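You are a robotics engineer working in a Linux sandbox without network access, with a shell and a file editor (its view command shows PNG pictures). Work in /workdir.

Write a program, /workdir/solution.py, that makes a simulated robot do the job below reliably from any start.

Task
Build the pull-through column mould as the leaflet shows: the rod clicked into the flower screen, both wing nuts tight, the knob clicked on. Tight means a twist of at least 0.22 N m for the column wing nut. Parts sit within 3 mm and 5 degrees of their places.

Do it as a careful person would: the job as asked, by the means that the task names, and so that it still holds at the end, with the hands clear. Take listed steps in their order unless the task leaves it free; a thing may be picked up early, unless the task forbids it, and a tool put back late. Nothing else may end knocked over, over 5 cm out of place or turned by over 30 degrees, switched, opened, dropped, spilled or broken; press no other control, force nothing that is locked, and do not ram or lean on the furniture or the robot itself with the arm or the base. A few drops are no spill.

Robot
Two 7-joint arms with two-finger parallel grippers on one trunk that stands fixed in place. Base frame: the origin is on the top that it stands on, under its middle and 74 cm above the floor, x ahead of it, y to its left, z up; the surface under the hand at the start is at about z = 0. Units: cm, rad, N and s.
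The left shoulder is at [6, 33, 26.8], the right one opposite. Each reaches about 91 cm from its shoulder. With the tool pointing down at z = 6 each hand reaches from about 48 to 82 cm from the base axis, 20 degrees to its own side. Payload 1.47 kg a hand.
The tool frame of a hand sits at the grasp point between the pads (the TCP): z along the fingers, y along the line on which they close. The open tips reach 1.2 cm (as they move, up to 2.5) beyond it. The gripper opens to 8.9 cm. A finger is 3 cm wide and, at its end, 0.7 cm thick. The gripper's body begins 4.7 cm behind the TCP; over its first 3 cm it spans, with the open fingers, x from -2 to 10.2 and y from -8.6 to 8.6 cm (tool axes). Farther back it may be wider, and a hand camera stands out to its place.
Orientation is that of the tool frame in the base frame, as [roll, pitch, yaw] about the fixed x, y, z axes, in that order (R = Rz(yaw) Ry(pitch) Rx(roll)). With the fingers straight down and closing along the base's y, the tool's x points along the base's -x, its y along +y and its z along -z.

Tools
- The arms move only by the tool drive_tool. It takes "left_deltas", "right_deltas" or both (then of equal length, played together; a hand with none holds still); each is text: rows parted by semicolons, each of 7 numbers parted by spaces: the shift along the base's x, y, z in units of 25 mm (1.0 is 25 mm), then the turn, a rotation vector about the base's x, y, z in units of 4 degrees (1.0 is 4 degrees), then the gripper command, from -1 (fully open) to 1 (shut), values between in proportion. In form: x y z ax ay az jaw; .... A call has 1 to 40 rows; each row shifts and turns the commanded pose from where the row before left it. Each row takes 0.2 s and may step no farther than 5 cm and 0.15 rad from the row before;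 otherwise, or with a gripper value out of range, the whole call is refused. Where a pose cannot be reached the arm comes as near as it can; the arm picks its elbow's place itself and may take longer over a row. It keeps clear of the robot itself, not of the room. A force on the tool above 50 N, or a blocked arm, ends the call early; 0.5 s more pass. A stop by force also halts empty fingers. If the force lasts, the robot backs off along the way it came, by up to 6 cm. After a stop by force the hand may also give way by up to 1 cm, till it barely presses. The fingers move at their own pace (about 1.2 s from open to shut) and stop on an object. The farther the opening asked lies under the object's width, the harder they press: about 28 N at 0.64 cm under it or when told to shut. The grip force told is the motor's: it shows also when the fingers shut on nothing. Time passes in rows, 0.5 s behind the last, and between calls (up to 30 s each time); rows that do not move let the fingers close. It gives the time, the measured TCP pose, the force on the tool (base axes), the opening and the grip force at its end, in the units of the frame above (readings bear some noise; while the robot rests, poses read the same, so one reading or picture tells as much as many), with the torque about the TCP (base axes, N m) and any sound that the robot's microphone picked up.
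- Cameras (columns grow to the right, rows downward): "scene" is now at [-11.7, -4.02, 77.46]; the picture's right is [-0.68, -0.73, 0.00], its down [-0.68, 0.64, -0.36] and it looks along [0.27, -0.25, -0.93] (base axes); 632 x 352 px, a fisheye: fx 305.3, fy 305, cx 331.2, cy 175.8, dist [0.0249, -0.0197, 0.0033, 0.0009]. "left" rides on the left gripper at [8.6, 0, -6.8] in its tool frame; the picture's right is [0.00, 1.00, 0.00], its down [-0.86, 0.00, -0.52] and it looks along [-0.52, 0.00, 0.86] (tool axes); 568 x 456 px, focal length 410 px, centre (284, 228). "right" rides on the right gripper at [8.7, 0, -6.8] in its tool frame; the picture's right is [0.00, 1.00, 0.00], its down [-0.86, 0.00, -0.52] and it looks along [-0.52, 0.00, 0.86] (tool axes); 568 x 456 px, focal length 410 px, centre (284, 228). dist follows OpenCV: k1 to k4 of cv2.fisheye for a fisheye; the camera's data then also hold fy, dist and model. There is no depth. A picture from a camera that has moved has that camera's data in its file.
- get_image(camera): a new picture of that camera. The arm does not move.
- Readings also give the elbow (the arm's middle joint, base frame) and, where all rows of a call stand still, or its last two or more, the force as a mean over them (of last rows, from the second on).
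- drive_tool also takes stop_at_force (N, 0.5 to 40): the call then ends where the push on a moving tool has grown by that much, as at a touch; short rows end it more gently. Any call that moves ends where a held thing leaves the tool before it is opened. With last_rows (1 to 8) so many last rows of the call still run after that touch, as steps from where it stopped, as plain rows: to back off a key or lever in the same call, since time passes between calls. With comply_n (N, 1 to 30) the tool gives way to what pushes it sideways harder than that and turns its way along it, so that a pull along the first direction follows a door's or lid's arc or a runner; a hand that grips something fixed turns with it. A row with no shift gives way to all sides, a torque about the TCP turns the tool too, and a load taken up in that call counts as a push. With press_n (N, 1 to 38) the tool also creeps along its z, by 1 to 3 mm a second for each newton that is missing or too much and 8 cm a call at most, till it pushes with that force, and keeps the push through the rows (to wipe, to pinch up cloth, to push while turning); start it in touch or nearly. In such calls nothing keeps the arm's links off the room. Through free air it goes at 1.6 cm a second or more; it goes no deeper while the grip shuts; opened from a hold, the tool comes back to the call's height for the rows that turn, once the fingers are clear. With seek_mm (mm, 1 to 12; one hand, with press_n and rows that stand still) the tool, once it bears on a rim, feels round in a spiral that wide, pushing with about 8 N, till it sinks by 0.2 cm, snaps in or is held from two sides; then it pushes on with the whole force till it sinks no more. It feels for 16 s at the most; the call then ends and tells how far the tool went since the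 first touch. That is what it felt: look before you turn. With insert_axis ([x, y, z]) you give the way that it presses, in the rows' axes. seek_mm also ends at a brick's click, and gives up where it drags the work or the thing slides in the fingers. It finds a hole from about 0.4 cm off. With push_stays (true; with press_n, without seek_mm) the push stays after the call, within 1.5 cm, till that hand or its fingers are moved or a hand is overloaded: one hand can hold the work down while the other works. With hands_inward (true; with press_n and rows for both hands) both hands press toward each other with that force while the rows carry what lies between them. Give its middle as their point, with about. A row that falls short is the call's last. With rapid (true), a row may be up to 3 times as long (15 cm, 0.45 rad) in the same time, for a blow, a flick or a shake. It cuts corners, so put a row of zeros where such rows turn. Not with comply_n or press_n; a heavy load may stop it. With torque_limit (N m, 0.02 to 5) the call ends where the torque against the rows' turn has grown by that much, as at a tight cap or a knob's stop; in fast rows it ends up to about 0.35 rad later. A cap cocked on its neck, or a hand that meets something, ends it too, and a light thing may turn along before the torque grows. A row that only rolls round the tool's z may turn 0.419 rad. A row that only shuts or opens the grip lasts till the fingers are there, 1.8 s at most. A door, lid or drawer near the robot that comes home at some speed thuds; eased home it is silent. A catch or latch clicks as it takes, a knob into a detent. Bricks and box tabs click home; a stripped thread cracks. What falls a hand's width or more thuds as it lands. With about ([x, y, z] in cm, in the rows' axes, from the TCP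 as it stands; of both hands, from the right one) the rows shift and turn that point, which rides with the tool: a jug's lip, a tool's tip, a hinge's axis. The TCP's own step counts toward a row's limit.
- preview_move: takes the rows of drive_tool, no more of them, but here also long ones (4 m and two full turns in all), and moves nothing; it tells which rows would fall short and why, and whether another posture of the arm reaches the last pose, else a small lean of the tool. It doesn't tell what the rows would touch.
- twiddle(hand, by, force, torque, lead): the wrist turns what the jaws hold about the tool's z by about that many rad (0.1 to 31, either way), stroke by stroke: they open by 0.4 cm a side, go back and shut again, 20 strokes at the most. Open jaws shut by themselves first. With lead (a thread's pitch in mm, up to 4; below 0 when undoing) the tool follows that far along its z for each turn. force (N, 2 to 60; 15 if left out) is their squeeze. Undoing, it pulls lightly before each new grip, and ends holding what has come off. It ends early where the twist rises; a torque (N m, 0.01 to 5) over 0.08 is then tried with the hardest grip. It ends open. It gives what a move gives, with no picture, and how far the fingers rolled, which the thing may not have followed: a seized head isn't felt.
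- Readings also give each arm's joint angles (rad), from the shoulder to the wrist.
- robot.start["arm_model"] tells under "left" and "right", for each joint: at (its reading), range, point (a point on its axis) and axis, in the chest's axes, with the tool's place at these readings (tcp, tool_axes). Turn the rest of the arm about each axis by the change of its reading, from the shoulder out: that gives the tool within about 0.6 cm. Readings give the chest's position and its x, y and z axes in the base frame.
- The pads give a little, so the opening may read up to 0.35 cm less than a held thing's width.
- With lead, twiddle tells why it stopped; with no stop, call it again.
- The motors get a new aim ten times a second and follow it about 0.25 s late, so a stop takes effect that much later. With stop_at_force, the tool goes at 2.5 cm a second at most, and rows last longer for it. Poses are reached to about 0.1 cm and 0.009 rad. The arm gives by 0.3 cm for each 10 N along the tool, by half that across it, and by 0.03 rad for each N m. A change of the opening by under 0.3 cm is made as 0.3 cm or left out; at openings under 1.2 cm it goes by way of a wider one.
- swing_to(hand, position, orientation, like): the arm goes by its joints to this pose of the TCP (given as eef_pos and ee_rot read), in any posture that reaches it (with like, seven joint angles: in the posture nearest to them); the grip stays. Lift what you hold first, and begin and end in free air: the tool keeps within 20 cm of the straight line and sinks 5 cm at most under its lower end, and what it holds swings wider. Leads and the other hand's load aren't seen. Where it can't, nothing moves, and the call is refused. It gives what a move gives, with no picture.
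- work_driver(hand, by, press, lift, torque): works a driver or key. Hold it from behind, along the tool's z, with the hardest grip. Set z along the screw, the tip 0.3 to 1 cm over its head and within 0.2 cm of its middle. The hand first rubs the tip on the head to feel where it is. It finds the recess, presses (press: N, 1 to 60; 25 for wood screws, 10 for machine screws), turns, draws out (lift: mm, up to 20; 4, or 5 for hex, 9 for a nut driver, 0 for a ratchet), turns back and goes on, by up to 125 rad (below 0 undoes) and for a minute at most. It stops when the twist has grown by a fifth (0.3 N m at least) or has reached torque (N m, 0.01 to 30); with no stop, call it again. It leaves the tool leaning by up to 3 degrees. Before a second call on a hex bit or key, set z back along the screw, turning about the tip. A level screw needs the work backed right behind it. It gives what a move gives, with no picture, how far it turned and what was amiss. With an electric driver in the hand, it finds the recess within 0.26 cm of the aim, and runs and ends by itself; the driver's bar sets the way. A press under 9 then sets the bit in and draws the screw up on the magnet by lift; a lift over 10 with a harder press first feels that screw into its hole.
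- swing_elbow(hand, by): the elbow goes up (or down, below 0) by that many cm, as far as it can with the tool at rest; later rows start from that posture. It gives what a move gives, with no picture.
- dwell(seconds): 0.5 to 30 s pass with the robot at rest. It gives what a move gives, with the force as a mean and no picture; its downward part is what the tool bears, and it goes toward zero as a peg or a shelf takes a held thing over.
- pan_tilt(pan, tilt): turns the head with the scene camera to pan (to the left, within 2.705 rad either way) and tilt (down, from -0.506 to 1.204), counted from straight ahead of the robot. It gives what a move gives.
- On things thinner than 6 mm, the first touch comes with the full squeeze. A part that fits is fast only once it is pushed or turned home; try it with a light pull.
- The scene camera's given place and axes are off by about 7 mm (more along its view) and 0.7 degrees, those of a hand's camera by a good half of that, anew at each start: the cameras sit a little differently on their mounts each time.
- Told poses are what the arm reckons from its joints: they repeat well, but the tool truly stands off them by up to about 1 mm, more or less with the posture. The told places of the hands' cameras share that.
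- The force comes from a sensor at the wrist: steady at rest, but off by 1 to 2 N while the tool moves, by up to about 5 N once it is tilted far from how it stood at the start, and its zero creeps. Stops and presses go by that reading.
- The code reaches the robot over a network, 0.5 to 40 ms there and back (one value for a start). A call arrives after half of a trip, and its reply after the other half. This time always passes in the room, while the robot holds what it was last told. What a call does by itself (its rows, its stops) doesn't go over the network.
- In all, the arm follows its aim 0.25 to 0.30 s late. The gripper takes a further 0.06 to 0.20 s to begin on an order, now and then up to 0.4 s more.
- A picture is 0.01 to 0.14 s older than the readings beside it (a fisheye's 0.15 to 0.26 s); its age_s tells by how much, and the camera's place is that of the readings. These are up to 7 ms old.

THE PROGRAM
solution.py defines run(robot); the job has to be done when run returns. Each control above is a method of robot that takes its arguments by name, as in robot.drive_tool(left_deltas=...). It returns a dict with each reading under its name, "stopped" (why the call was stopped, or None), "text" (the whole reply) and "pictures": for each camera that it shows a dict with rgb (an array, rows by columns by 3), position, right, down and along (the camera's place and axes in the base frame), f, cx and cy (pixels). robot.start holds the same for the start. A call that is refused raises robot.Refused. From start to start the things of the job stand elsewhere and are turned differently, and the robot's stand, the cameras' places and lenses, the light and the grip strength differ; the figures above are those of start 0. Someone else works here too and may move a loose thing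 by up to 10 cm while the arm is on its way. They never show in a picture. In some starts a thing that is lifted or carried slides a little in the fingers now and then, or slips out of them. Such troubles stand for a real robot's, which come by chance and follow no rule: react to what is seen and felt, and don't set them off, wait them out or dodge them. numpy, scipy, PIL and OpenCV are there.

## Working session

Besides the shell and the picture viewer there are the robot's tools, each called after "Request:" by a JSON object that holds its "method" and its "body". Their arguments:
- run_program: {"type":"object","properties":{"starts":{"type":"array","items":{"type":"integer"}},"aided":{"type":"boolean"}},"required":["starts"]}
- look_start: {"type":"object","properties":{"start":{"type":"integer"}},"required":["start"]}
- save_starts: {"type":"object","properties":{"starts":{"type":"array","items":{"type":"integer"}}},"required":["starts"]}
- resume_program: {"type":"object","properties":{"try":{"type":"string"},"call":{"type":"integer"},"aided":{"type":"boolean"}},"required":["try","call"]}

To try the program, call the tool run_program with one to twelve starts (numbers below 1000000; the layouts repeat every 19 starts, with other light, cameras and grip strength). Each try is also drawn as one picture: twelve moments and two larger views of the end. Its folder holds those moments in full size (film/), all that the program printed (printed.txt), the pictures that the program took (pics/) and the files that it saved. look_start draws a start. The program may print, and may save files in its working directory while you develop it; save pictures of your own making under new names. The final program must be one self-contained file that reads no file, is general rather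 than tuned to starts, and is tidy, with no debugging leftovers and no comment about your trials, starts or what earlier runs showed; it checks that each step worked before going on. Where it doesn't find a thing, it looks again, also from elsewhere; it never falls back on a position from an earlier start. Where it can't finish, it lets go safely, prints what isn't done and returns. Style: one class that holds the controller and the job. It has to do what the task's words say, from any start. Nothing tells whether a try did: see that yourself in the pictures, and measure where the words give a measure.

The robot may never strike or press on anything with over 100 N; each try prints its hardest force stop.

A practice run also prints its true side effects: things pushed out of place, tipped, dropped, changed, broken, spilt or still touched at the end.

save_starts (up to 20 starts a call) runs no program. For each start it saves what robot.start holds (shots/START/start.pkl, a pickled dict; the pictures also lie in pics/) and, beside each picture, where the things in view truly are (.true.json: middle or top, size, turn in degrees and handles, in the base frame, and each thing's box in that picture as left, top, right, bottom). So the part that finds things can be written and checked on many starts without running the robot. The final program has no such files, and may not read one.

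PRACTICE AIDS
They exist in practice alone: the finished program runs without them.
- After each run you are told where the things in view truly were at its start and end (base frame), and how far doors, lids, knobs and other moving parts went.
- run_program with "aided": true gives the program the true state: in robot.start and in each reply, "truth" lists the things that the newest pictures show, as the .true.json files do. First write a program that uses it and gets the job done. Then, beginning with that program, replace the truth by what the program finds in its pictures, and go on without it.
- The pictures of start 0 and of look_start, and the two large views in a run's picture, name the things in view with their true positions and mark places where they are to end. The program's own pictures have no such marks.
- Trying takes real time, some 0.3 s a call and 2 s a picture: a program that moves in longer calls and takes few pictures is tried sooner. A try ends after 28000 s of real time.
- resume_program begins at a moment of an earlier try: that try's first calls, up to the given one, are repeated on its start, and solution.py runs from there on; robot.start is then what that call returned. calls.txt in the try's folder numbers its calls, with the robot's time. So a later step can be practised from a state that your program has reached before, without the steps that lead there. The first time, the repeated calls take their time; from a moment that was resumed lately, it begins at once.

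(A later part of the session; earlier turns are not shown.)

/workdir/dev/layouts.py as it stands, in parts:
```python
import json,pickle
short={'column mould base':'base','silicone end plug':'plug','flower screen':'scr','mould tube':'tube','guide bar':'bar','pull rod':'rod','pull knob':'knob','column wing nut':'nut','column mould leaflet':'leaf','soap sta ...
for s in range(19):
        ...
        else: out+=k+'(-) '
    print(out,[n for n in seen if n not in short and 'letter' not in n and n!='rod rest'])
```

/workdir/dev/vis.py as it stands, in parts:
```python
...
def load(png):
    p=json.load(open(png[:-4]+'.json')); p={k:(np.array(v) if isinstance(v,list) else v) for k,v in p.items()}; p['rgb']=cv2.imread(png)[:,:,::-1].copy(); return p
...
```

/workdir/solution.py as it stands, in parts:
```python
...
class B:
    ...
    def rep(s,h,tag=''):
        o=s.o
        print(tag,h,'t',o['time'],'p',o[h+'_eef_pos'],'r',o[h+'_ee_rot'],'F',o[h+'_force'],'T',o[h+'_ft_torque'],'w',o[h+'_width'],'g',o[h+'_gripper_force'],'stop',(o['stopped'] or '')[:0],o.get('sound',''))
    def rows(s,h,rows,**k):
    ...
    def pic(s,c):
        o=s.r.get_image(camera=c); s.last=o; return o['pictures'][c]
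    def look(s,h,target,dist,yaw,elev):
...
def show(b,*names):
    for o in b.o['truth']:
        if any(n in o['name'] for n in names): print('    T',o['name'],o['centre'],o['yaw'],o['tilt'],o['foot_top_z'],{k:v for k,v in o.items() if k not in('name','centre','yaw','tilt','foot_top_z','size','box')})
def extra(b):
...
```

```bash
cd /workdir
mkdir -p src && cat > src/a_head.py <<'E'
"""Builds the pull-through column mould in the order of its leaflet.

Lengths are in cm, forces in N, torques in N m and angles in degrees unless a name says otherwise.
A pose is a 4 x 4 matrix in the base frame. A part's frame sits in the middle of its foot, with z up
and x along its length.
"""
from itertools import product
from types import SimpleNamespace

import cv2
import numpy as np
from scipy import ndimage
from scipy.spatial.transform import Rotation

HANDS = ("right", "left")
PARK_BEARING = {"right": -145.0, "left": 80.0}
WRIST_SPAN = (13.3, 63.5)     # least and greatest distance from a shoulder to its wrist
MAX_ROLL = 150.0              # of the last joint, with a reserve
FULL_OPENING = 8.9
TOOL_DOWN = np.diag([-1.0, 1.0, -1.0])

POST_SPACING = 6.0            # from the middle of the base
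POST_TOP = 17.0
NUT_HOME = 15.0               # the top of the guide bar
NUT_TORQUE = 0.34             # the job asks for 0.22

# width: between the fingers; opening and squeeze: asked of the gripper round it and on it;
# tip: height of the fingertips over its foot; foot: height of the foot where it waits;
# seat: height of the foot in the mould; entry: height of the foot where it first meets the mould.
PARTS = {
    "plug": SimpleNamespace(radius=3.1, height=2.05, width=4.9, opening=7.0, squeeze=3.9,
                            tip=0.7, foot=0.0, seat=1.4, entry=1.9),
    "screen": SimpleNamespace(radius=2.4, height=2.2, width=1.6, opening=3.6, squeeze=0.0,
                              tip=0.7, foot=0.0, seat=3.1, entry=3.5),
    "rod": SimpleNamespace(radius=0.4, height=17.0, width=0.8, opening=3.2, squeeze=0.0,
                           tip=13.4, foot=0.5, seat=3.9, entry=5.3),
    "tube": SimpleNamespace(radius=2.9, height=12.0, width=5.8, opening=7.6, squeeze=4.8,
                            tip=8.2, foot=0.0, seat=1.8, entry=3.5),
    "bar": SimpleNamespace(radius=1.1, height=1.2, width=2.2, opening=4.0, squeeze=0.0,
                           tip=0.25, foot=0.0, seat=13.8, entry=20.8),
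    "nut": SimpleNamespace(radius=1.9, height=2.0, width=1.6, opening=3.6, squeeze=0.0,
                           tip=0.25, foot=0.0, seat=15.6, entry=17.0),
    "knob": SimpleNamespace(radius=1.35, height=2.8, width=2.7, opening=4.6, squeeze=0.0,
                            tip=0.5, foot=0.0, seat=19.3, entry=20.8),
}
TUBE_LEANS = (-35.0, -42.0)   # so that the rod passes between the palm and the camera


def rotation(vector_rad):
    return Rotation.from_rotvec(vector_rad).as_matrix()


def turn_between(a, b):
    """The rotation vector (rad, base axes) that takes the axes of pose a to those of pose b."""
    return Rotation.from_matrix(b[:3, :3] @ a[:3, :3].T).as_rotvec()


def about_z(angle):
    c, s = np.cos(np.radians(angle)), np.sin(np.radians(angle))
    return np.array([[c, -s, 0.0], [s, c, 0.0], [0.0, 0.0, 1.0]])


def about_y(angle):
    c, s = np.cos(np.radians(angle)), np.sin(np.radians(angle))
    return np.array([[c, 0.0, s], [0.0, 1.0, 0.0], [-s, 0.0, c]])


def frame(position=(0.0, 0.0, 0.0), axes=np.eye(3)):
    pose = np.eye(4)
    pose[:3, :3], pose[:3, 3] = axes, position
    return pose


def upright(x, y, z=0.0, yaw=0.0):
    return frame((x, y, z), about_z(yaw))


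def inverse(pose):
    return frame(-pose[:3, :3].T @ pose[:3, 3], pose[:3, :3].T)


def carry(pose, points):
    return np.asarray(points) @ pose[:3, :3].T + pose[:3, 3]


def shifted(pose, x=0.0, y=0.0, z=0.0):
    return frame((x, y, z)) @ pose


def spun(pose, angle):
    """The pose turned about the vertical through its own origin."""
    return frame(pose[:3, 3], about_z(angle) @ pose[:3, :3])


def unit(vectors):
    return vectors / (np.linalg.norm(vectors, axis=-1, keepdims=True) + 1e-12)


def wrap(angle, period=360.0):
    return (angle + period / 2) % period - period / 2


def bearing(vector):
    return np.degrees(np.arctan2(vector[1], vector[0]))


def apart(a, b):
    """The distance between two poses as seen from above."""
    return np.linalg.norm(a[:2, 3] - b[:2, 3])


def tool_axes(heading, lean=0.0):
    """Fingers down with the camera looking towards heading; a lean swings the tips that way too."""
    return about_z(heading) @ about_y(-lean) @ TOOL_DOWN


def tip_reach(opening):
    """How far the fingertips stand beyond the TCP: they swing on links."""
    return np.sqrt(4.2 ** 2 - (opening / 2 - 1.4) ** 2) - 1.7


def ramp(a, b, step=3.0, turn_rad=0.13):
    """Evenly spaced poses from just after a up to b."""
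    shift, turn = b[:3, 3] - a[:3, 3], turn_between(a, b)
    count = int(max(1, np.ceil(np.linalg.norm(shift) / step), np.ceil(np.linalg.norm(turn) / turn_rad)))
    return [frame(a[:3, 3] + shift * t, rotation(turn * t) @ a[:3, :3]) for t in np.arange(1, count + 1) / count]


def hand_boxes(opening):
    """The hand as boxes in the tool frame, mirrored in y: x, y and z limits and a corner radius."""
    y, tip = opening / 2, tip_reach(opening)
    return np.array([
        (-1.5, 1.5, y, y + 0.75, tip - 1.3, tip, 0.0),
        (-1.55, 1.55, y, y + 1.35, tip - 3.8, tip - 1.3, 0.0),
        (-1.55, 1.55, y, y + 2.3, tip - 5.4, tip - 3.8, 0.3),
        (-1.4, 1.4, y, y + 3.3, tip - 6.5, tip - 5.4, 0.6),
        (-0.8, 0.8, y, min(y + 5.0, 8.6), tip - 9.3, tip - 6.5, 0.2),
        (-2.9, 2.9, -5.2, 5.2, -8.0, -4.6, 1.5),
        (-3.4, 3.4, -5.0, 5.0, -12.0, -8.0, 2.2),
        (-3.75, 3.75, -4.6, 4.6, -15.0, -12.0, 3.0),
        (-3.9, 3.9, -3.9, 3.9, -28.0, -15.0, 3.8),
        (-1.1, 1.1, -5.4, 5.4, -17.7, -15.5, 0.0),
        (-5.8, -3.0, -1.7, 1.7, -12.2, -7.7, 0.0),
        (3.0, 8.0, -0.5, 0.5, -13.0, -9.0, 0.0),
        (7.1, 10.9, -1.5, 1.5, -10.3, -6.5, 0.0)])


def clearance(pose, opening, balls):
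    """The least gap between the hand at pose and the balls (rows of x, y, z and radius)."""
    boxes = hand_boxes(opening)
    points = carry(inverse(pose), balls[:, :3])
    points[:, 1] = np.abs(points[:, 1])
    near = np.hypot(points[:, 0], points[:, 1]) < 16.0 + balls[:, 3]
    if not near.any():
        return 5.0
    low, high, corner = boxes[:, 0:6:2], boxes[:, 1:6:2], boxes[:, 6]
    outside = np.maximum(low - points[near, None], points[near, None] - high)
    flat = outside[..., :2] + corner[:, None]
    across = np.linalg.norm(np.maximum(flat, 0), axis=-1) + np.minimum(flat.max(-1), 0) - corner
    along = outside[..., 2]
    gaps = np.hypot(np.maximum(across, 0), np.maximum(along, 0)) + np.minimum(np.maximum(across, along), 0)
    return min(5.0, (gaps.min(1) - balls[near, 3]).min())


def body_balls(kind):
    """Balls that fill a thing, in its own frame."""
    if kind == "base":
        balls = [(x, y, 0.7, 1.0) for x in np.linspace(-7, 7, 8) for y in np.linspace(-4, 4, 5)]
        for x in (-POST_SPACING, POST_SPACING):
            balls += [(x, 0, z, 0.3) for z in np.arange(2.7, POST_TOP)] + [(x, 0, 13.4, 0.6)]
    elif kind == "tube":
        balls = [(*about_z(a)[:2, 0] * 2.4, z, 0.6) for a in range(0, 360, 30) for z in np.linspace(0.5, 11.5, 7)]
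    elif kind == "rod":
        balls = [(0, 0, z, 0.4) for z in np.linspace(0.4, 16.6, 18)]
    elif kind == "rest":
        balls = [(0, 0, 0, 2.4), (0, 0, 2.6, 1.1)]
    elif kind == "bar":
        balls = [(x, y, 0.6, 0.65) for x in np.linspace(-6.8, 6.8, 13) for y in (-0.5, 0.5)]
    elif kind == "nut":
        balls = [(x, 0, 1.0, 1.0) for x in (-1, 0, 1)]
    else:
        part = PARTS[kind]
        size = min(part.height / 2, part.radius)
        balls = [(*about_z(a)[:2, 0] * (part.radius - size), part.height / 2, size) for a in range(0, 360, 45)]
    return np.array(balls, float)


def kind_of(name):
    return name.split()[-1]

E
cat > src/c_motion.py <<'E'

class MouldBuilder:
    """Finds the parts with the hand cameras and puts them together, checking every step."""

    def __init__(self, robot):
        self.robot = robot
        self.reading = robot.start
        chest = np.array(robot.start["chest position"])
        self.shoulder = {h: chest + robot.start["arm_model"][h]["point"][0] for h in HANDS}
        self.aim = {h: self.tool(h) for h in HANDS}
        self.opening = {h: FULL_OPENING for h in HANDS}
        self.hand = HANDS[0]      # the one at work; the other is parked
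        self.mount = {}           # per hand: where its camera truly sits, seen from its told pose
        self.poses = {}           # of the things on the table and in the mould
        self.fitted = []          # names of the parts in the mould
        self.clutter = np.zeros((0, 4))
        self.load = None          # what the hand holds: name, and pose in the tool frame
        self.sounds = ""

    # ------------------------------------------------------------------ readings

    def tool(self, hand=None):
        hand = hand or self.hand
        axes = Rotation.from_euler("xyz", self.reading[hand + "_ee_rot"]).as_matrix()
        return frame(self.reading[hand + "_eef_pos"], axes)

    def sense(self, what):
        return np.array(self.reading[f"{self.hand}_{what}"], float)

    def note(self, reading):
        self.reading = reading
        self.sounds += str(reading.get("heard", ""))

    def clicked(self):
        return "snap" in self.sounds or "click" in self.sounds

    # ------------------------------------------------------------------ moving

    def rows(self, hand, steps):
        """Rows for steps, which are poses or openings, with the aim and opening that they end on."""
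        aim, opening, rows = self.aim[hand], self.opening[hand], []
        for step in steps:
            shift = turn = np.zeros(3)
            if np.ndim(step):
                shift, turn = np.round(step[:3, 3] - aim[:3, 3], 2), np.round(turn_between(aim, step), 3)
                aim = frame(aim[:3, 3] + shift, rotation(turn) @ aim[:3, :3])
            else:
                opening = step
            numbers = [*shift / 2.5, *np.degrees(turn) / 4, 1 - 2 * opening / FULL_OPENING]
            rows.append(" ".join(f"{number:.5f}" for number in numbers))
        return {hand + "_deltas": "; ".join(rows)}, aim, opening

    def drive(self, steps, **options):
        """Takes the working hand through the steps; False where it was stopped on the way."""
        hand = self.hand
        for first in range(0, len(steps), 40):
            rows, self.aim[hand], self.opening[hand] = self.rows(hand, steps[first:first + 40])
            self.note(self.robot.drive_tool(**rows, **options))
            if self.reading["stopped"]:
                self.aim[hand] = self.tool()
                return False
        return True

    def move(self, goal, step=3.0, **options):
        return self.drive(ramp(self.aim[self.hand], goal, step), **options)

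    def rise(self, height, step=2.0):
        return self.move(shifted(self.aim[self.hand], z=height), step)

    def grip(self, opening):
        self.drive([opening])

    def rest(self, rows=3):
        """Stands still, which gives a steady force reading."""
        self.drive([self.aim[self.hand]] * rows)

    def arrived(self, goal, slack=0.5):
        """Whether the tool, in free air, is at goal. An aim that it has not reached is given up."""
        tool = self.tool()
        if np.linalg.norm(tool[:3, 3] - goal[:3, 3]) < slack and np.linalg.norm(turn_between(tool, goal)) < 0.04:
            return True
        self.aim[self.hand] = tool
        return False

    def settle(self, goal, point=(0.0, 0.0, 2.0), slack=0.04):
        """Moves to goal and takes up the joints' play, till point (tool frame) is where it should be."""
        self.move(goal, 1.0)
        for _ in range(4):
            miss = carry(goal, point) - carry(self.tool(), point)
            turn = turn_between(self.tool(), goal)
            if np.linalg.norm(miss[:2]) < slack and abs(miss[2]) < 0.1 and np.linalg.norm(turn) < 0.012:
                break
            if np.linalg.norm(turn) < 0.012:
                self.move(shifted(goal, *0.7 * miss))
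            else:
                self.move(goal @ inverse(self.tool()) @ goal)
            self.aim[self.hand] = goal

    def wrist(self, hand, pose):
        """Where the wrist is with the tool at pose, and the roll that this asks of the last joint."""
        along = pose[:3, 2]
        flange = pose[:3, 3] - 24.7 * along
        outward = (flange - self.shoulder[hand]) * (1, 1, 0)
        outward = unit(outward - along * (outward @ along))
        return flange - 7.6 * outward, -bearing(outward @ pose[:3, :2])

    def within_span(self, hand, pose):
        """The pose, drawn towards the shoulder where the arm is too short for it."""
        arm = self.wrist(hand, pose)[0] - self.shoulder[hand]
        longest = np.sqrt(max(WRIST_SPAN[1] ** 2 - arm[2] ** 2, 1.0))
        return shifted(pose, *unit(arm[:2]) * min(0.0, longest - np.linalg.norm(arm[:2])))

    def obstacles(self, without=()):
        """Balls for everything that the hand has to keep off."""
        balls = [self.clutter]
        for name, pose in self.poses.items():
            if name not in without and not (self.load and self.load.name == name):
                body = body_balls(kind_of(name))
                balls.append(np.c_[carry(pose, body[:, :3]), body[:, 3]])
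        return np.vstack(balls)

    def strain(self, hand, pose, opening, balls):
        """How awkward a pose is for a hand; infinite where it is out of reach or in collision."""
        wrist, roll = self.wrist(hand, pose)
        span = np.linalg.norm(wrist - self.shoulder[hand])
        if not WRIST_SPAN[0] < span < WRIST_SPAN[1] or abs(roll) > MAX_ROLL:
            return np.inf
        columns = np.array([(*self.shoulder[h][:2], z, 6.3) for h in HANDS for z in range(0, 30, 4)])
        gap = min(clearance(pose, opening, balls), clearance(pose, opening, columns),
                  np.min(np.linalg.norm(balls[:, :3] - wrist, axis=1) - balls[:, 3], initial=20.0) - 6.5)
        if gap < 0.25:
            return np.inf
        return 4.0 * max(0.0, 2.0 - gap) ** 2 + (roll / 120) ** 4 + 0.5 * max(0.0, span - 58, 16 - span)

    def arc(self, hand, start, goal, height):
        """Poses at one height from over start to over goal, round the shoulder, with the wrist in range."""
        def polar(pose):
            arm = pose[:2, 3] - self.shoulder[hand][:2]
            tilt = np.cross((0, 0, -1), pose[:3, 2])
            tilt = unit(tilt) * np.arctan2(np.linalg.norm(tilt), -pose[2, 2])
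            heading = bearing(-rotation(-tilt) @ pose[:3, 0])
            roll = self.wrist(hand, pose)[1]
            heading = bearing(arm) + 180 - roll + wrap(heading - bearing(arm) - 180 + roll)
            return np.r_[np.linalg.norm(arm), bearing(arm), heading, about_z(-heading) @ tilt]

        a, b = polar(start), polar(goal)
        change = np.abs(b - a)
        count = int(max(change[0] / 3, np.radians(change[1]) * max(a[0], b[0]) / 3, change[2] / 15)) + 2
        poses = []
        for radius, angle, heading, *tilt in np.linspace(a, b, count):
            position = (*self.shoulder[hand][:2] + radius * about_z(angle)[:2, 0], height)
            poses.append(self.within_span(hand, frame(position, about_z(heading) @ rotation(tilt) @ TOOL_DOWN)))
        return poses

    def route(self, hand, start, goal, opening, load=None):
        """Corners of a way from start up, across at a height that clears everything, and down to goal."""
        balls = self.obstacles([load.name] if load else [])
        body = body_balls(kind_of(load.name)) if load else None

        def clear(pose):
            if load:
                gaps = np.linalg.norm(carry(pose @ load.pose, body[:, :3])[:, None] - balls[:, :3], axis=-1)
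                if np.min(gaps - body[:, 3:] - balls[:, 3], initial=9.0) < 2.0:
                    return False
            return clearance(pose, opening, balls) > 2.5

        height = max(start[2, 3], goal[2, 3], 23.0)
        across = self.arc(hand, start, goal, height)
        while height < 44 and not all(clear(pose) for pose in across):
            height += 1.5
            across = self.arc(hand, start, goal, height)

        def column(pose):
            return [self.within_span(hand, p) for p in ramp(pose, shifted(pose, z=height - pose[2, 3]), 5.0)]

        return column(start) + across[1:-1] + column(goal)[::-1] + [goal]

    def travel(self, goal):
        """Takes the working hand to goal over everything that stands on the table."""
        start = self.aim[self.hand]
        corners = [start] + self.route(self.hand, start, goal, float(self.sense("width")), self.load)
        steps = [pose for a, b in zip(corners, corners[1:]) for pose in ramp(a, b, 4.0, 0.14)]
        if not (self.drive(steps) and self.arrived(goal)):
            raise RuntimeError(f"the {self.hand} hand did not get to {np.round(goal[:3, 3], 1)}")

    def in_reach(self, corners):
        """Asks the robot whether the working hand can follow these poses."""
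        stride = -(-len(corners) // 39)
        rows = self.rows(self.hand, corners[:-1:stride] + corners[-1:])[0]
        return "fall short" not in self.robot.preview_move(**rows)["text"]

    def swing(self, angle, radius, height):
        """Swings the working arm, elbow up, to a bearing from its shoulder."""
        hand = self.hand
        goal = frame((*self.shoulder[hand][:2] + radius * about_z(angle)[:2, 0], height), tool_axes(angle + 180))
        first_joint = np.radians(angle) * self.robot.start["arm_model"][hand]["axis"][0][2]
        self.note(self.robot.swing_to(hand=hand, position=goal[:3, 3].tolist(),
                                      orientation=Rotation.from_matrix(goal[:3, :3]).as_euler("xyz").tolist(),
                                      like=[float(first_joint), 0.0, 0.0, 1.7, 0.0, 1.5, 0.0]))
        self.aim[hand] = self.tool()

    def climb(self, height=38.0):
        start = self.aim[self.hand]
        if start[2, 3] < height:
            self.drive([self.within_span(self.hand, pose)
                        for pose in ramp(start, shifted(start, z=height - start[2, 3]))])

    def park(self):
        self.climb()
        self.swing(PARK_BEARING[self.hand], 52.0, 38.0)

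    def use(self, hand):
        """Makes hand the working one and parks the other."""
        if hand != self.hand:
            self.park()
            self.hand = hand
            self.swing(-0.2 * PARK_BEARING[hand], 38.0, 38.0)

E
cat > src/e_job.py <<'E'
    # ------------------------------------------------------------------ choosing grips

    def grips(self, name):
        """Ways to take a standing part: the tool's pose in the part's frame, and what it costs."""
        kind = kind_of(name)
        part = PARTS[kind]
        leans = {"tube": TUBE_LEANS, "plug": (0, 10, -10, 18, -18)}.get(kind, (0, 10, -10, 18, -18, 26, -26))
        headings = (0, 180) if kind in ("bar", "nut") else range(0, 360, 15)
        offsets = (0.0, -3.0, 3.0) if kind == "bar" else (0.0,)
        for lean, offset, heading in product(leans, offsets, headings):
            axes = tool_axes(heading, lean)
            tips = np.array([offset, 0, part.tip + 1.5 * abs(np.sin(np.radians(lean)))])
            yield (frame(tips - axes[:, 2] * tip_reach(part.width), axes), (lean, offset, heading),
                   0.3 * abs(lean - leans[0]) + 2.0 * abs(offset))

    def seat(self, name):
        """Where a part belongs in the mould."""
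        x = {"first nut": POST_SPACING, "second nut": -POST_SPACING}.get(name, 0.0)
        return self.poses["base"] @ upright(x, 0, PARTS[kind_of(name)].seat)

    def seat_turns(self, hand, name, grip):
        """The turns of a part on its seat that a hand can make with this grip, as (cost, turn), best first."""
        kind = kind_of(name)
        part = PARTS[kind]
        balls = self.obstacles([name, "plug", "screen", "tube", "bar"] if kind != "plug" else [name])
        balls = balls[balls[:, 2] > 2.0]
        lift = max(2.0, (POST_TOP if kind != "tube" else PARTS["bar"].entry) + 1.5 - part.seat)
        options = []
        for turn in (0, 180) if kind == "bar" else range(0, 360, 15):
            pose = spun(self.seat(name), turn) @ grip
            over = shifted(pose, z=lift)
            if apart(self.within_span(hand, over), over) < 0.01:
                options.append((self.strain(hand, pose, part.width + 1.4, balls), turn))
        return sorted(option for option in options if np.isfinite(option[0]))

    def choose_grip(self, name):
        """Picks the hand and the grip for a part and brings that hand to work."""
        part, pose = PARTS[kind_of(name)], self.poses[name]
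        balls = self.obstacles([name])
        options, placing = [], {}
        for hand, (grip, style, cost) in product(HANDS, self.grips(name)):
            cost += self.strain(hand, pose @ grip, part.opening, balls) + 5.0 * (hand != self.hand)
            if np.isfinite(cost):
                key = (hand, *style[:2], style[2] * bool(style[1]))
                if key not in placing:
                    placing[key] = min(self.seat_turns(hand, name, grip), default=(100.0,))[0]
                options.append((cost + placing[key], hand, grip))
        options.sort(key=lambda option: option[0])
        for hand in dict.fromkeys(option[1] for option in options):
            self.use(hand)
            for grip in [option[2] for option in options if option[1] == hand][:25]:
                if self.in_reach(self.route(hand, self.aim[hand], pose @ grip, part.opening)):
                    return grip
        raise RuntimeError(f"no hand can take the {name} where it is")

    # ------------------------------------------------------------------ handling

    def take(self, name):
        """Picks a part up, looking at it again on the way in case it has been moved."""
        part = PARTS[kind_of(name)]
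        for _ in range(5):
            grip, expected = self.choose_grip(name), self.poses[name]
            hover = part.height - part.tip + 2.0
            self.grip(part.opening)
            self.travel(shifted(expected @ grip, z=hover))
            self.locate(name)
            if apart(self.poses[name], expected) > 1.0 or np.linalg.norm(turn_between(self.poses[name], expected)) > 0.3:
                continue
            goal = self.poses[name] @ grip
            self.move(shifted(goal, z=hover - 1.0))
            if self.move(shifted(goal, z=0.3), 0.5, stop_at_force=6):
                self.settle(goal)
                expected = self.poses[name]
                self.locate(name)
                if apart(self.poses[name], expected) < 0.3:
                    self.grip(part.squeeze)
                    if abs(self.sense("width") - part.width) < 0.45:
                        self.load = SimpleNamespace(name=name, pose=inverse(self.tool()) @ self.poses[name])
                        self.load.pose[1, 3] = 0.0
                        self.rise(4.5, 1.0)
                        return
                    self.grip(part.opening)
            self.move(shifted(goal, z=hover))
        raise RuntimeError(f"could not get hold of the {name}")

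    def check_load(self):
        name = self.load.name
        if self.sense("width") < PARTS[kind_of(name)].width - 0.55:
            self.load = None
            del self.poses[name]
            raise RuntimeError(f"the {name} slipped out of the fingers")

    def over_seat(self, turn, height, miss=(0.0, 0.0)):
        """The tool's pose that holds the load upright at a height over its seat."""
        return shifted(spun(self.seat(self.load.name), turn), *miss, height) @ inverse(self.load.pose)

    def insert(self):
        """Carries the load to the mould and lowers it till it is felt to stand on its seat."""
        name = self.load.name
        part = PARTS[kind_of(name)]
        self.check_load()
        self.locate_load()
        top = max(part.entry, {"tube": PARTS["bar"].entry, "rod": 0.0}.get(name, 13.0)) + 1.5 - part.seat
        for _, turn in self.seat_turns(self.hand, name, inverse(self.load.pose))[:8]:
            if self.in_reach(self.route(self.hand, self.aim[self.hand], self.over_seat(turn, 0), part.width, self.load)):
                break
        else:
            raise RuntimeError(f"the {self.hand} hand cannot bring the {name} to the mould")
        self.travel(self.over_seat(turn, top))
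        self.check_load()
        self.locate_load()
        self.move(self.over_seat(turn, top))
        near = part.entry - part.seat + 0.5
        self.move(self.over_seat(turn, near + 0.5), 0.5, stop_at_force=6)
        for miss in [(0, 0), (0, 0)] + [0.2 * about_z(a)[:2, 0] for a in range(0, 360, 60)]:
            self.check_load()
            self.locate_load()
            self.settle(self.over_seat(turn, near, miss), self.load.pose[:3, 3])
            self.move(self.over_seat(turn, -0.5, miss), 0.2, stop_at_force=5)
            gap = (self.tool() @ self.load.pose)[2, 3] - part.seat
            self.trace("gap", name, gap)
            if gap < 0.2:
                self.poses[name] = spun(self.seat(name), turn)
                return
            self.move(self.over_seat(turn, near + 0.5, miss), 0.5)
        raise RuntimeError(f"the {name} does not go down onto its seat")

    def release(self):
        part = PARTS[kind_of(self.load.name)]
        self.grip(part.width + 1.4)
        self.load = None

    def push(self, force, depth):
        """Pushes straight down, by depth at most, till a click is heard or the force is reached."""
        start = self.aim[self.hand]
        while not self.clicked() and start[2, 3] - self.aim[self.hand][2, 3] < depth:
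            felt = self.sense("force")
            if felt[2] > force:
                break
            goal = shifted(self.aim[self.hand], *np.clip(0.015 * felt[:2], -0.05, 0.05), -0.12)
            self.drive([goal] * 3)
            self.trace("push")
        self.move(shifted(self.aim[self.hand], z=0.03 * max(0.0, self.sense("force")[2])))

    def click_in(self, name):
        """Pushes a part home in the grip, and with the fingertips on its top where the grip is too weak."""
        part = PARTS[name]
        self.push(26.0, 1.3)
        self.release()
        if not self.clicked():
            self.rise(part.height - part.tip + 2.5)
            self.grip(0.0)
            top = self.seat(name)[:3, 3] + (0, 0, part.height + tip_reach(0.0))
            pose = frame(top, tool_axes(bearing(-self.tool()[:3, 0])))
            self.settle(shifted(pose, z=1.0))
            self.move(shifted(pose, z=-0.5), 0.2, stop_at_force=4)
            self.push(30.0, 1.5)
            self.rise(1.5)
        if not self.clicked():
            raise RuntimeError(f"the {name} did not click")

    # ------------------------------------------------------------------ wing nuts

    def nut_station(self, name):
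        """Brings a hand to work that can turn over a nut; gives its pose with the last joint in the middle."""
        position = (*self.seat(name)[:2, 3], NUT_HOME + 0.8 + tip_reach(2.2))
        balls = self.obstacles(self.fitted + [name, "base"])
        options = []
        for hand, bias in product(HANDS, (0, -40, 40)):
            pose = frame(position, tool_axes(bearing(position - self.shoulder[hand]) + 180 + bias))
            cost = max(self.strain(hand, spun(pose, turn), 4.8, balls) for turn in range(-90, 91, 30))
            options.append((cost + 5.0 * (hand != self.hand), hand, pose))
        for _, hand, pose in sorted(options, key=lambda option: option[0]):
            self.use(hand)
            sweep = [spun(pose, turn) for turn in (45, 90, 0, -45, -90)]
            if self.in_reach(self.route(hand, self.aim[hand], pose, 4.8) + sweep):
                return pose
        raise RuntimeError(f"no hand can turn the {name}")

    def run_down(self, name):
        """Spins a nut down its post between loosely shut fingers, which push the wings but cannot drag the post."""
        self.grip(4.8)
        middle = self.nut_station(name)
        wings = wrap(bearing(self.poses[name][:3, 0]) - bearing(middle[:3, 0]), 180)

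        def sweep(a, b, step):
            return [spun(middle, turn) for turn in np.linspace(a, b, int(abs(b - a) / step) + 2)[1:]]

        self.travel(shifted(spun(middle, wings), z=3.0))
        self.locate(name)
        self.move(spun(middle, wings), 0.5, stop_at_force=6)
        self.settle(spun(middle, wings))
        self.grip(2.2)
        for stroke in range(20):
            free = self.drive(sweep(wings, -90, 15), torque_limit=0.11)
            self.trace("stroke", stroke)
            if not free:
                return middle
            self.drive([4.8] + sweep(-90, 90, 22) + [2.2])
            wings = 90
        raise RuntimeError(f"the {name} does not take its thread")

    def twist(self, samples=3):
        """The torque against a clockwise turn, as a mean of several readings."""
        torques = []
        for _ in range(samples):
            self.rest(2)
            torques.append(self.sense("ft_torque")[2])
        return np.mean(torques)

    def tighten(self, name, middle):
        """Turns a snug nut on in small steps, bearing down on it so that the base cannot turn along."""
        self.grip(4.8)
        at = wrap(bearing(self.tool()[:3, 0]) - bearing(middle[:3, 0]))
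        wings = wrap(at + 27 - 30, 180) + 30
        self.drive([spun(middle, turn) for turn in np.linspace(at, wings, 12)])
        self.locate(name)
        self.settle(shifted(spun(middle, wings), z=-0.4))
        zero = self.twist(6)
        bias = self.sense("force")
        self.grip(0.0)
        floor = self.aim[self.hand][2, 3] - 0.3
        torque, turned = 0.0, 0.0
        while torque < NUT_TORQUE and turned < 100:
            felt, aim = self.sense("force") - bias, self.aim[self.hand]
            sink = np.clip(0.02 * (felt[2] - 8.0), max(-0.15, floor - aim[2, 3]), 0.1) if torque > 0.12 else 0.0
            step = np.clip((NUT_TORQUE - torque) / 0.02, 2.0, 6.0)
            self.move(shifted(spun(aim, -step), *np.clip(0.01 * felt[:2], -0.06, 0.06), sink))
            turned += step
            torque = self.twist(2 if torque < 0.2 else 4) - zero
            self.trace("tighten", turned, torque)
        self.move(shifted(spun(self.aim[self.hand], 4.0), z=0.2))
        self.grip(4.8)
        self.rise(3.0)
        self.locate(name)
        if torque < NUT_TORQUE:
            raise RuntimeError(f"the {name} does not come tight")

    # ------------------------------------------------------------------ the job

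    def fit(self, name):
        self.take(name)
        self.sounds = ""
        self.insert()
        if name in ("rod", "knob"):
            self.click_in(name)
        else:
            self.release()
        if kind_of(name) == "nut":
            self.tighten(name, self.run_down(name))
        else:
            self.rise(PARTS[name].height - PARTS[name].tip + 2.0)
            self.locate(name)
        self.fitted.append(name)

    def build(self):
        self.hand = "left"
        self.use("right")
        self.survey()
        self.calibrate()
        for name in ("plug", "screen", "rod", "tube", "bar", "first nut", "second nut", "knob"):
            self.fit(name)
        self.climb()

E
cat > dev/z_aided.py <<'E'

import pickle, time, traceback
TRUE={'base':'column mould base','plug':'silicone end plug','screen':'flower screen','tube':'mould tube','bar':'guide bar','rod':'pull rod','knob':'pull knob','nut':'column wing nut','rest':'rod rest'}
def true_pose(o):
    if o['tilt']>3: return upright(*o['centre'][:2],o['centre'][2]-o['size'][2]/2,o['yaw'])
    return upright(*o['centre'][:2],o['foot_top_z'][0],o['yaw'])
class Aided(MouldBuilder):
    log=[]; steps=[]
    def note(self,r):
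        super().note(r); h=self.hand
        self.steps.append(dict(t=r['time'],hand=h,tool=self.tool(),aim=self.aim[h],load=self.load and self.load.name,w=r[h+'_width'],g=r[h+'_gripper_force'],F=r[h+'_force'],T=r[h+'_ft_torque'],q=r[h+'_joint angles'],truth=r.get('truth'),heard=r.get('heard'),stopped=r['stopped']))
        if r.get('heard'): print('HEARD',r['heard'],r['time'])
    def trace(self,*a):
        print(f"t={self.reading['time']}",self.hand[0],*[f'{v:.2f}' if isinstance(v,float) else v for v in a],self.sense('eef_pos'),'F',self.sense('force'),'w',self.sense('width'),self.sense('gripper_force'))
    def shot(self,tag,name=None,cam=None):
        r=self.robot.get_image(camera=cam or self.hand); p=r['pictures'][cam or self.hand]
        self.log.append(dict(tag=tag,name=name,hand=cam or self.hand,tool=self.tool(),w=float(self.sense('width')),truth=r['truth'],t=self.reading['time'],load=self.load and self.load.pose.copy(),poses=dict(self.poses)))
        return r['truth']
    def pick(self,truth,name,near):
        c=[o for o in truth if o['name']==TRUE[kind_of(name)]]
        return min(c,key=lambda o:np.linalg.norm(np.array(o['centre'])-near[:3,3])) if c else None
    def survey(self):
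        seen={}
        def add(t):
            for o in t: seen[o['name'],tuple(o['centre'])]=o
        for x,y in ((33,8),(33,-16),(33,-42)):
            arm=np.array([x,y,0])-self.shoulder[self.hand]; R=tool_axes(bearing(arm)+180,-22)
            self.travel(frame(np.array([x,y,52])+unit(arm*(1,1,0))*7-R@[8.65,0,-6.8],R)); add(self.shot('survey'))
        self.note(self.robot.pan_tilt(pan=-0.3,tilt=1.1)); add(self.shot('survey',cam='scene'))
        nuts=['first nut','second nut']; balls=[]
        for o in seen.values():
            k=[k for k,v in TRUE.items() if v==o['name']]
            if k: self.poses[nuts.pop(0) if k[0]=='nut' else k[0]]=true_pose(o)
            elif 'leaflet' in o['name']:
                P=[(x,y,26.5*(1-abs(y)/9.65)) for x in np.linspace(-21,21,18) for y in np.linspace(-9.65,9.65,21)]
                balls+=[(*p,.5) for p in carry(upright(*o['centre'][:2],0,o['yaw']),P)]
            else: balls.append((*o['centre'],1.6))
        self.clutter=np.array(balls); print('survey',list(self.poses))
    def calibrate(self):
        c=self.poses['base'][:3,3]; a=bearing(c-self.shoulder[self.hand])+180
        for roll,z,w in ((-135,24,8.9),(-45,30,0),(45,23,8.9),(135,28,0)):
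            self.grip(w); self.travel(frame((c[0],c[1],z),tool_axes(a+roll))); self.shot('calib')
    def locate(self,name):
        old=self.poses[name]; o=self.pick(self.shot('locate',name),name,old)
        if o is None or apart(true_pose(o),old)>12: print('NOT SEEN',name); self.climb(); o=self.pick(self.shot('search',name)+self.shot('search',name,'scene'),name,old)
        p=true_pose(o); d=wrap(o['yaw']-bearing(old[:3,0]),180) if kind_of(name) in('bar','nut') else 0
        if apart(p,old)>.3: print('MOVED',name,old[:3,3],p[:3,3],'tool',self.tool()[:3,3])
        self.poses[name]=frame(p[:3,3],about_z(d)@old[:3,:3])
    def locate_load(self):
        name=self.load.name; t=self.shot('held',name); old=self.tool()@self.load.pose; o=self.pick(t,name,old)
        b=self.pick(t,'base',old)
        if b: self.poses['base']=true_pose(b)
        if o:
            d=np.array(o['centre'])-carry(old,(0,0,PARTS[kind_of(name)].height/2))
            if np.linalg.norm(d)>.25 or o['tilt']>1: print('SLID',name,self.reading['time'],(d@self.tool()[:3,:3]).round(2),o['tilt'])
            self.load.pose=inverse(self.tool())@shifted(old,*d)
def run(robot):
    m=Aided(robot); t=time.time()
    try: m.build()
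    except Exception as e: print('FAIL',repr(e),m.reading['stopped']); print(traceback.format_exc()[-300:] if not isinstance(e,RuntimeError) else '')
    pickle.dump((m.log,m.steps),open('log.pkl','wb')); print('done',m.fitted,round(time.time()-t))
E
cat > dev/build.sh <<'E'
#!/bin/bash
cd /workdir; cat src/[a-y]_*.py ${1:-src/z_run.py} > solution.py; python3 -m py_compile solution.py
E
chmod +x dev/build.sh; dev/build.sh dev/z_aided.py
```

```text
(no output)
```

Request:
{"method": "run_program", "body": {"starts": [0], "aided": true}}

```text
start 0: the program ran to its end; ended at 240 s after 180 calls; force stops 0; side effects: none; picture: runs/016_start0/film.png
truly, at the start (base frame, cm): column mould base middle [38.9, -21.6, 8.5], turned -66.0 degrees; silicone end plug middle [14.7, -19.4, 1.0], turned 129.0 degrees; flower screen middle [24.1, -10.0, 1.1], turned 160.0 degrees; mould tube middle [38.2, 9.7, 6.0], turned -138.0 degrees; guide bar middle [39.7, -39.1, 0.6], turned -5.0 degrees; pull rod middle [38.5, -3.7, 9.0], turned -62.0 degrees; pull knob middle [50.2, -24.6, 1.4], turned -151.0 degrees; column wing nut middle [19.4, -32.5, 1.0], turned -132.0 degrees; rod rest middle [38.5, -3.7, 1.8], turned -62.0 degrees; letter i block middle [29.8, 16.5, 1.2], turned -90.0 degrees; column mould leaflet middle [63.2, -25.2, 13.3], turned -90.0 degrees; letter k block middle [23.3, 16.5, 1.2], turned 90.0 degrees; letter e block middle [29.8, 22.0, 1.2], turned -90.0 degrees; letter o block middle [23.3, 22.0, 1.2], turned -90.0 degrees
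truly, at the end (base frame, cm): column mould base middle [38.9, -21.6, 8.5], turned -66.0 degrees; silicone end plug middle [39.0, -21.6, 2.4], turned 174.0 degrees; flower screen middle [38.9, -21.7, 4.2], turned -171.0 degrees; mould tube middle [38.9, -21.7, 7.8], turned -80.0 degrees; guide bar middle [38.9, -21.6, 14.4], turned 114.0 degrees; pull rod middle [38.9, -21.7, 12.3], turned -82.0 degrees; pull knob middle [50.2, -24.6, 1.4], turned -151.0 degrees; column wing nut middle [13.7, -37.6, 1.0], turned -108.0 degrees; rod rest middle [38.5, -3.7, 1.8], turned -62.0 degrees; column mould leaflet middle [63.2, -25.2, 13.3], turned -90.0 degrees; blender stand base middle [36.8, 94.8, 1.5], turned -90.0 degrees
survey ['base', 'plug', 'screen', 'tube', 'bar', 'rod', 'knob', 'first nut', 'rest', 'second nut']
t=82.6 l gap plug -0.02 [ 38.91 -21.67   4.57] F [-0.2 -0.1  0.6] w 4.72 26.3
t=111.5 l gap screen 0.09 [ 38.89 -21.72   6.26] F [0.6 0.3 0.9] w 1.55 28.0
t=135.8 l gap rod 0.05 [ 38.66 -21.42  19.92] F [0.2 0.1 1. ] w 0.76 28.0
t=136.9 l push [ 38.67 -21.43  19.91] F [0.5 0.1 2.6] w 0.76 28.2
t=138.1 l push [ 38.67 -21.44  19.91] F [-0.1  0.2  3.9] w 0.76 27.6
t=139.2 l push [ 38.68 -21.46  19.9 ] F [0.  0.4 5.2] w 0.76 27.8
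t=140.3 l push [ 38.7  -21.43  19.9 ] F [-0.3  0.3  6.3] w 0.76 28.3
t=141.4 l push [ 38.71 -21.47  19.89] F [0.  0.8 8.4] w 0.76 28.0
t=142.6 l push [ 38.69 -21.47  19.88] F [0.3 0.8 9.4] w 0.76 27.8
t=143.7 l push [ 38.67 -21.48  19.88] F [ 0.3  1.1 10.5] w 0.76 28.0
t=144.9 l push [ 38.69 -21.52  19.88] F [ 0.3  1.3 11.4] w 0.76 27.8
t=146.0 l push [ 38.72 -21.52  19.88] F [ 0.   1.1 12.4] w 0.76 28.3
t=147.1 l push [ 38.74 -21.54  19.85] F [ 0.2  0.8 13.7] w 0.76 28.3
HEARD snap 148.3
t=148.3 l push [ 38.75 -21.58  19.77] F [-0.5  1.8 14.6] w 0.76 26.9
t=182.4 l gap tube -0.02 [ 37.7  -22.13  12.69] F [0.5 0.5 1.2] w 5.73 24.2
t=226.3 r gap bar -0.04 [ 38.61 -20.92  16.91] F [-0.5  1.3  0.5] w 2.2 28.3
MOVED first nut [ 19.4 -32.5   0. ] [ 19.  -32.8   0. ] tool [ 20.05 -31.7    6.88]
MOVED first nut [ 19.  -32.8   0. ] [ 13.7 -37.6   0. ] tool [ 19.71 -31.98   3.08]
FAIL RuntimeError('no hand can take the first nut where it is') None

done ['plug', 'screen', 'rod', 'tube', 'bar'] 287
```

```bash
cd /workdir && ls -R src dev | head -50 && ls runs
```

```text
dev:
build.sh
e1.py
layouts.py
lib0.py
m.png
meas.py
mont.py
vis.py
z_aided.py

src:
a_head.py
c_motion.py
e_job.py
002_start0
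003_start0
004_start0
005_start0
006_start0
007_start0
008_start0
009_start0
010_start0
011_start0
012_start0
013_start0
014_start0
015_start0
016_start0
```

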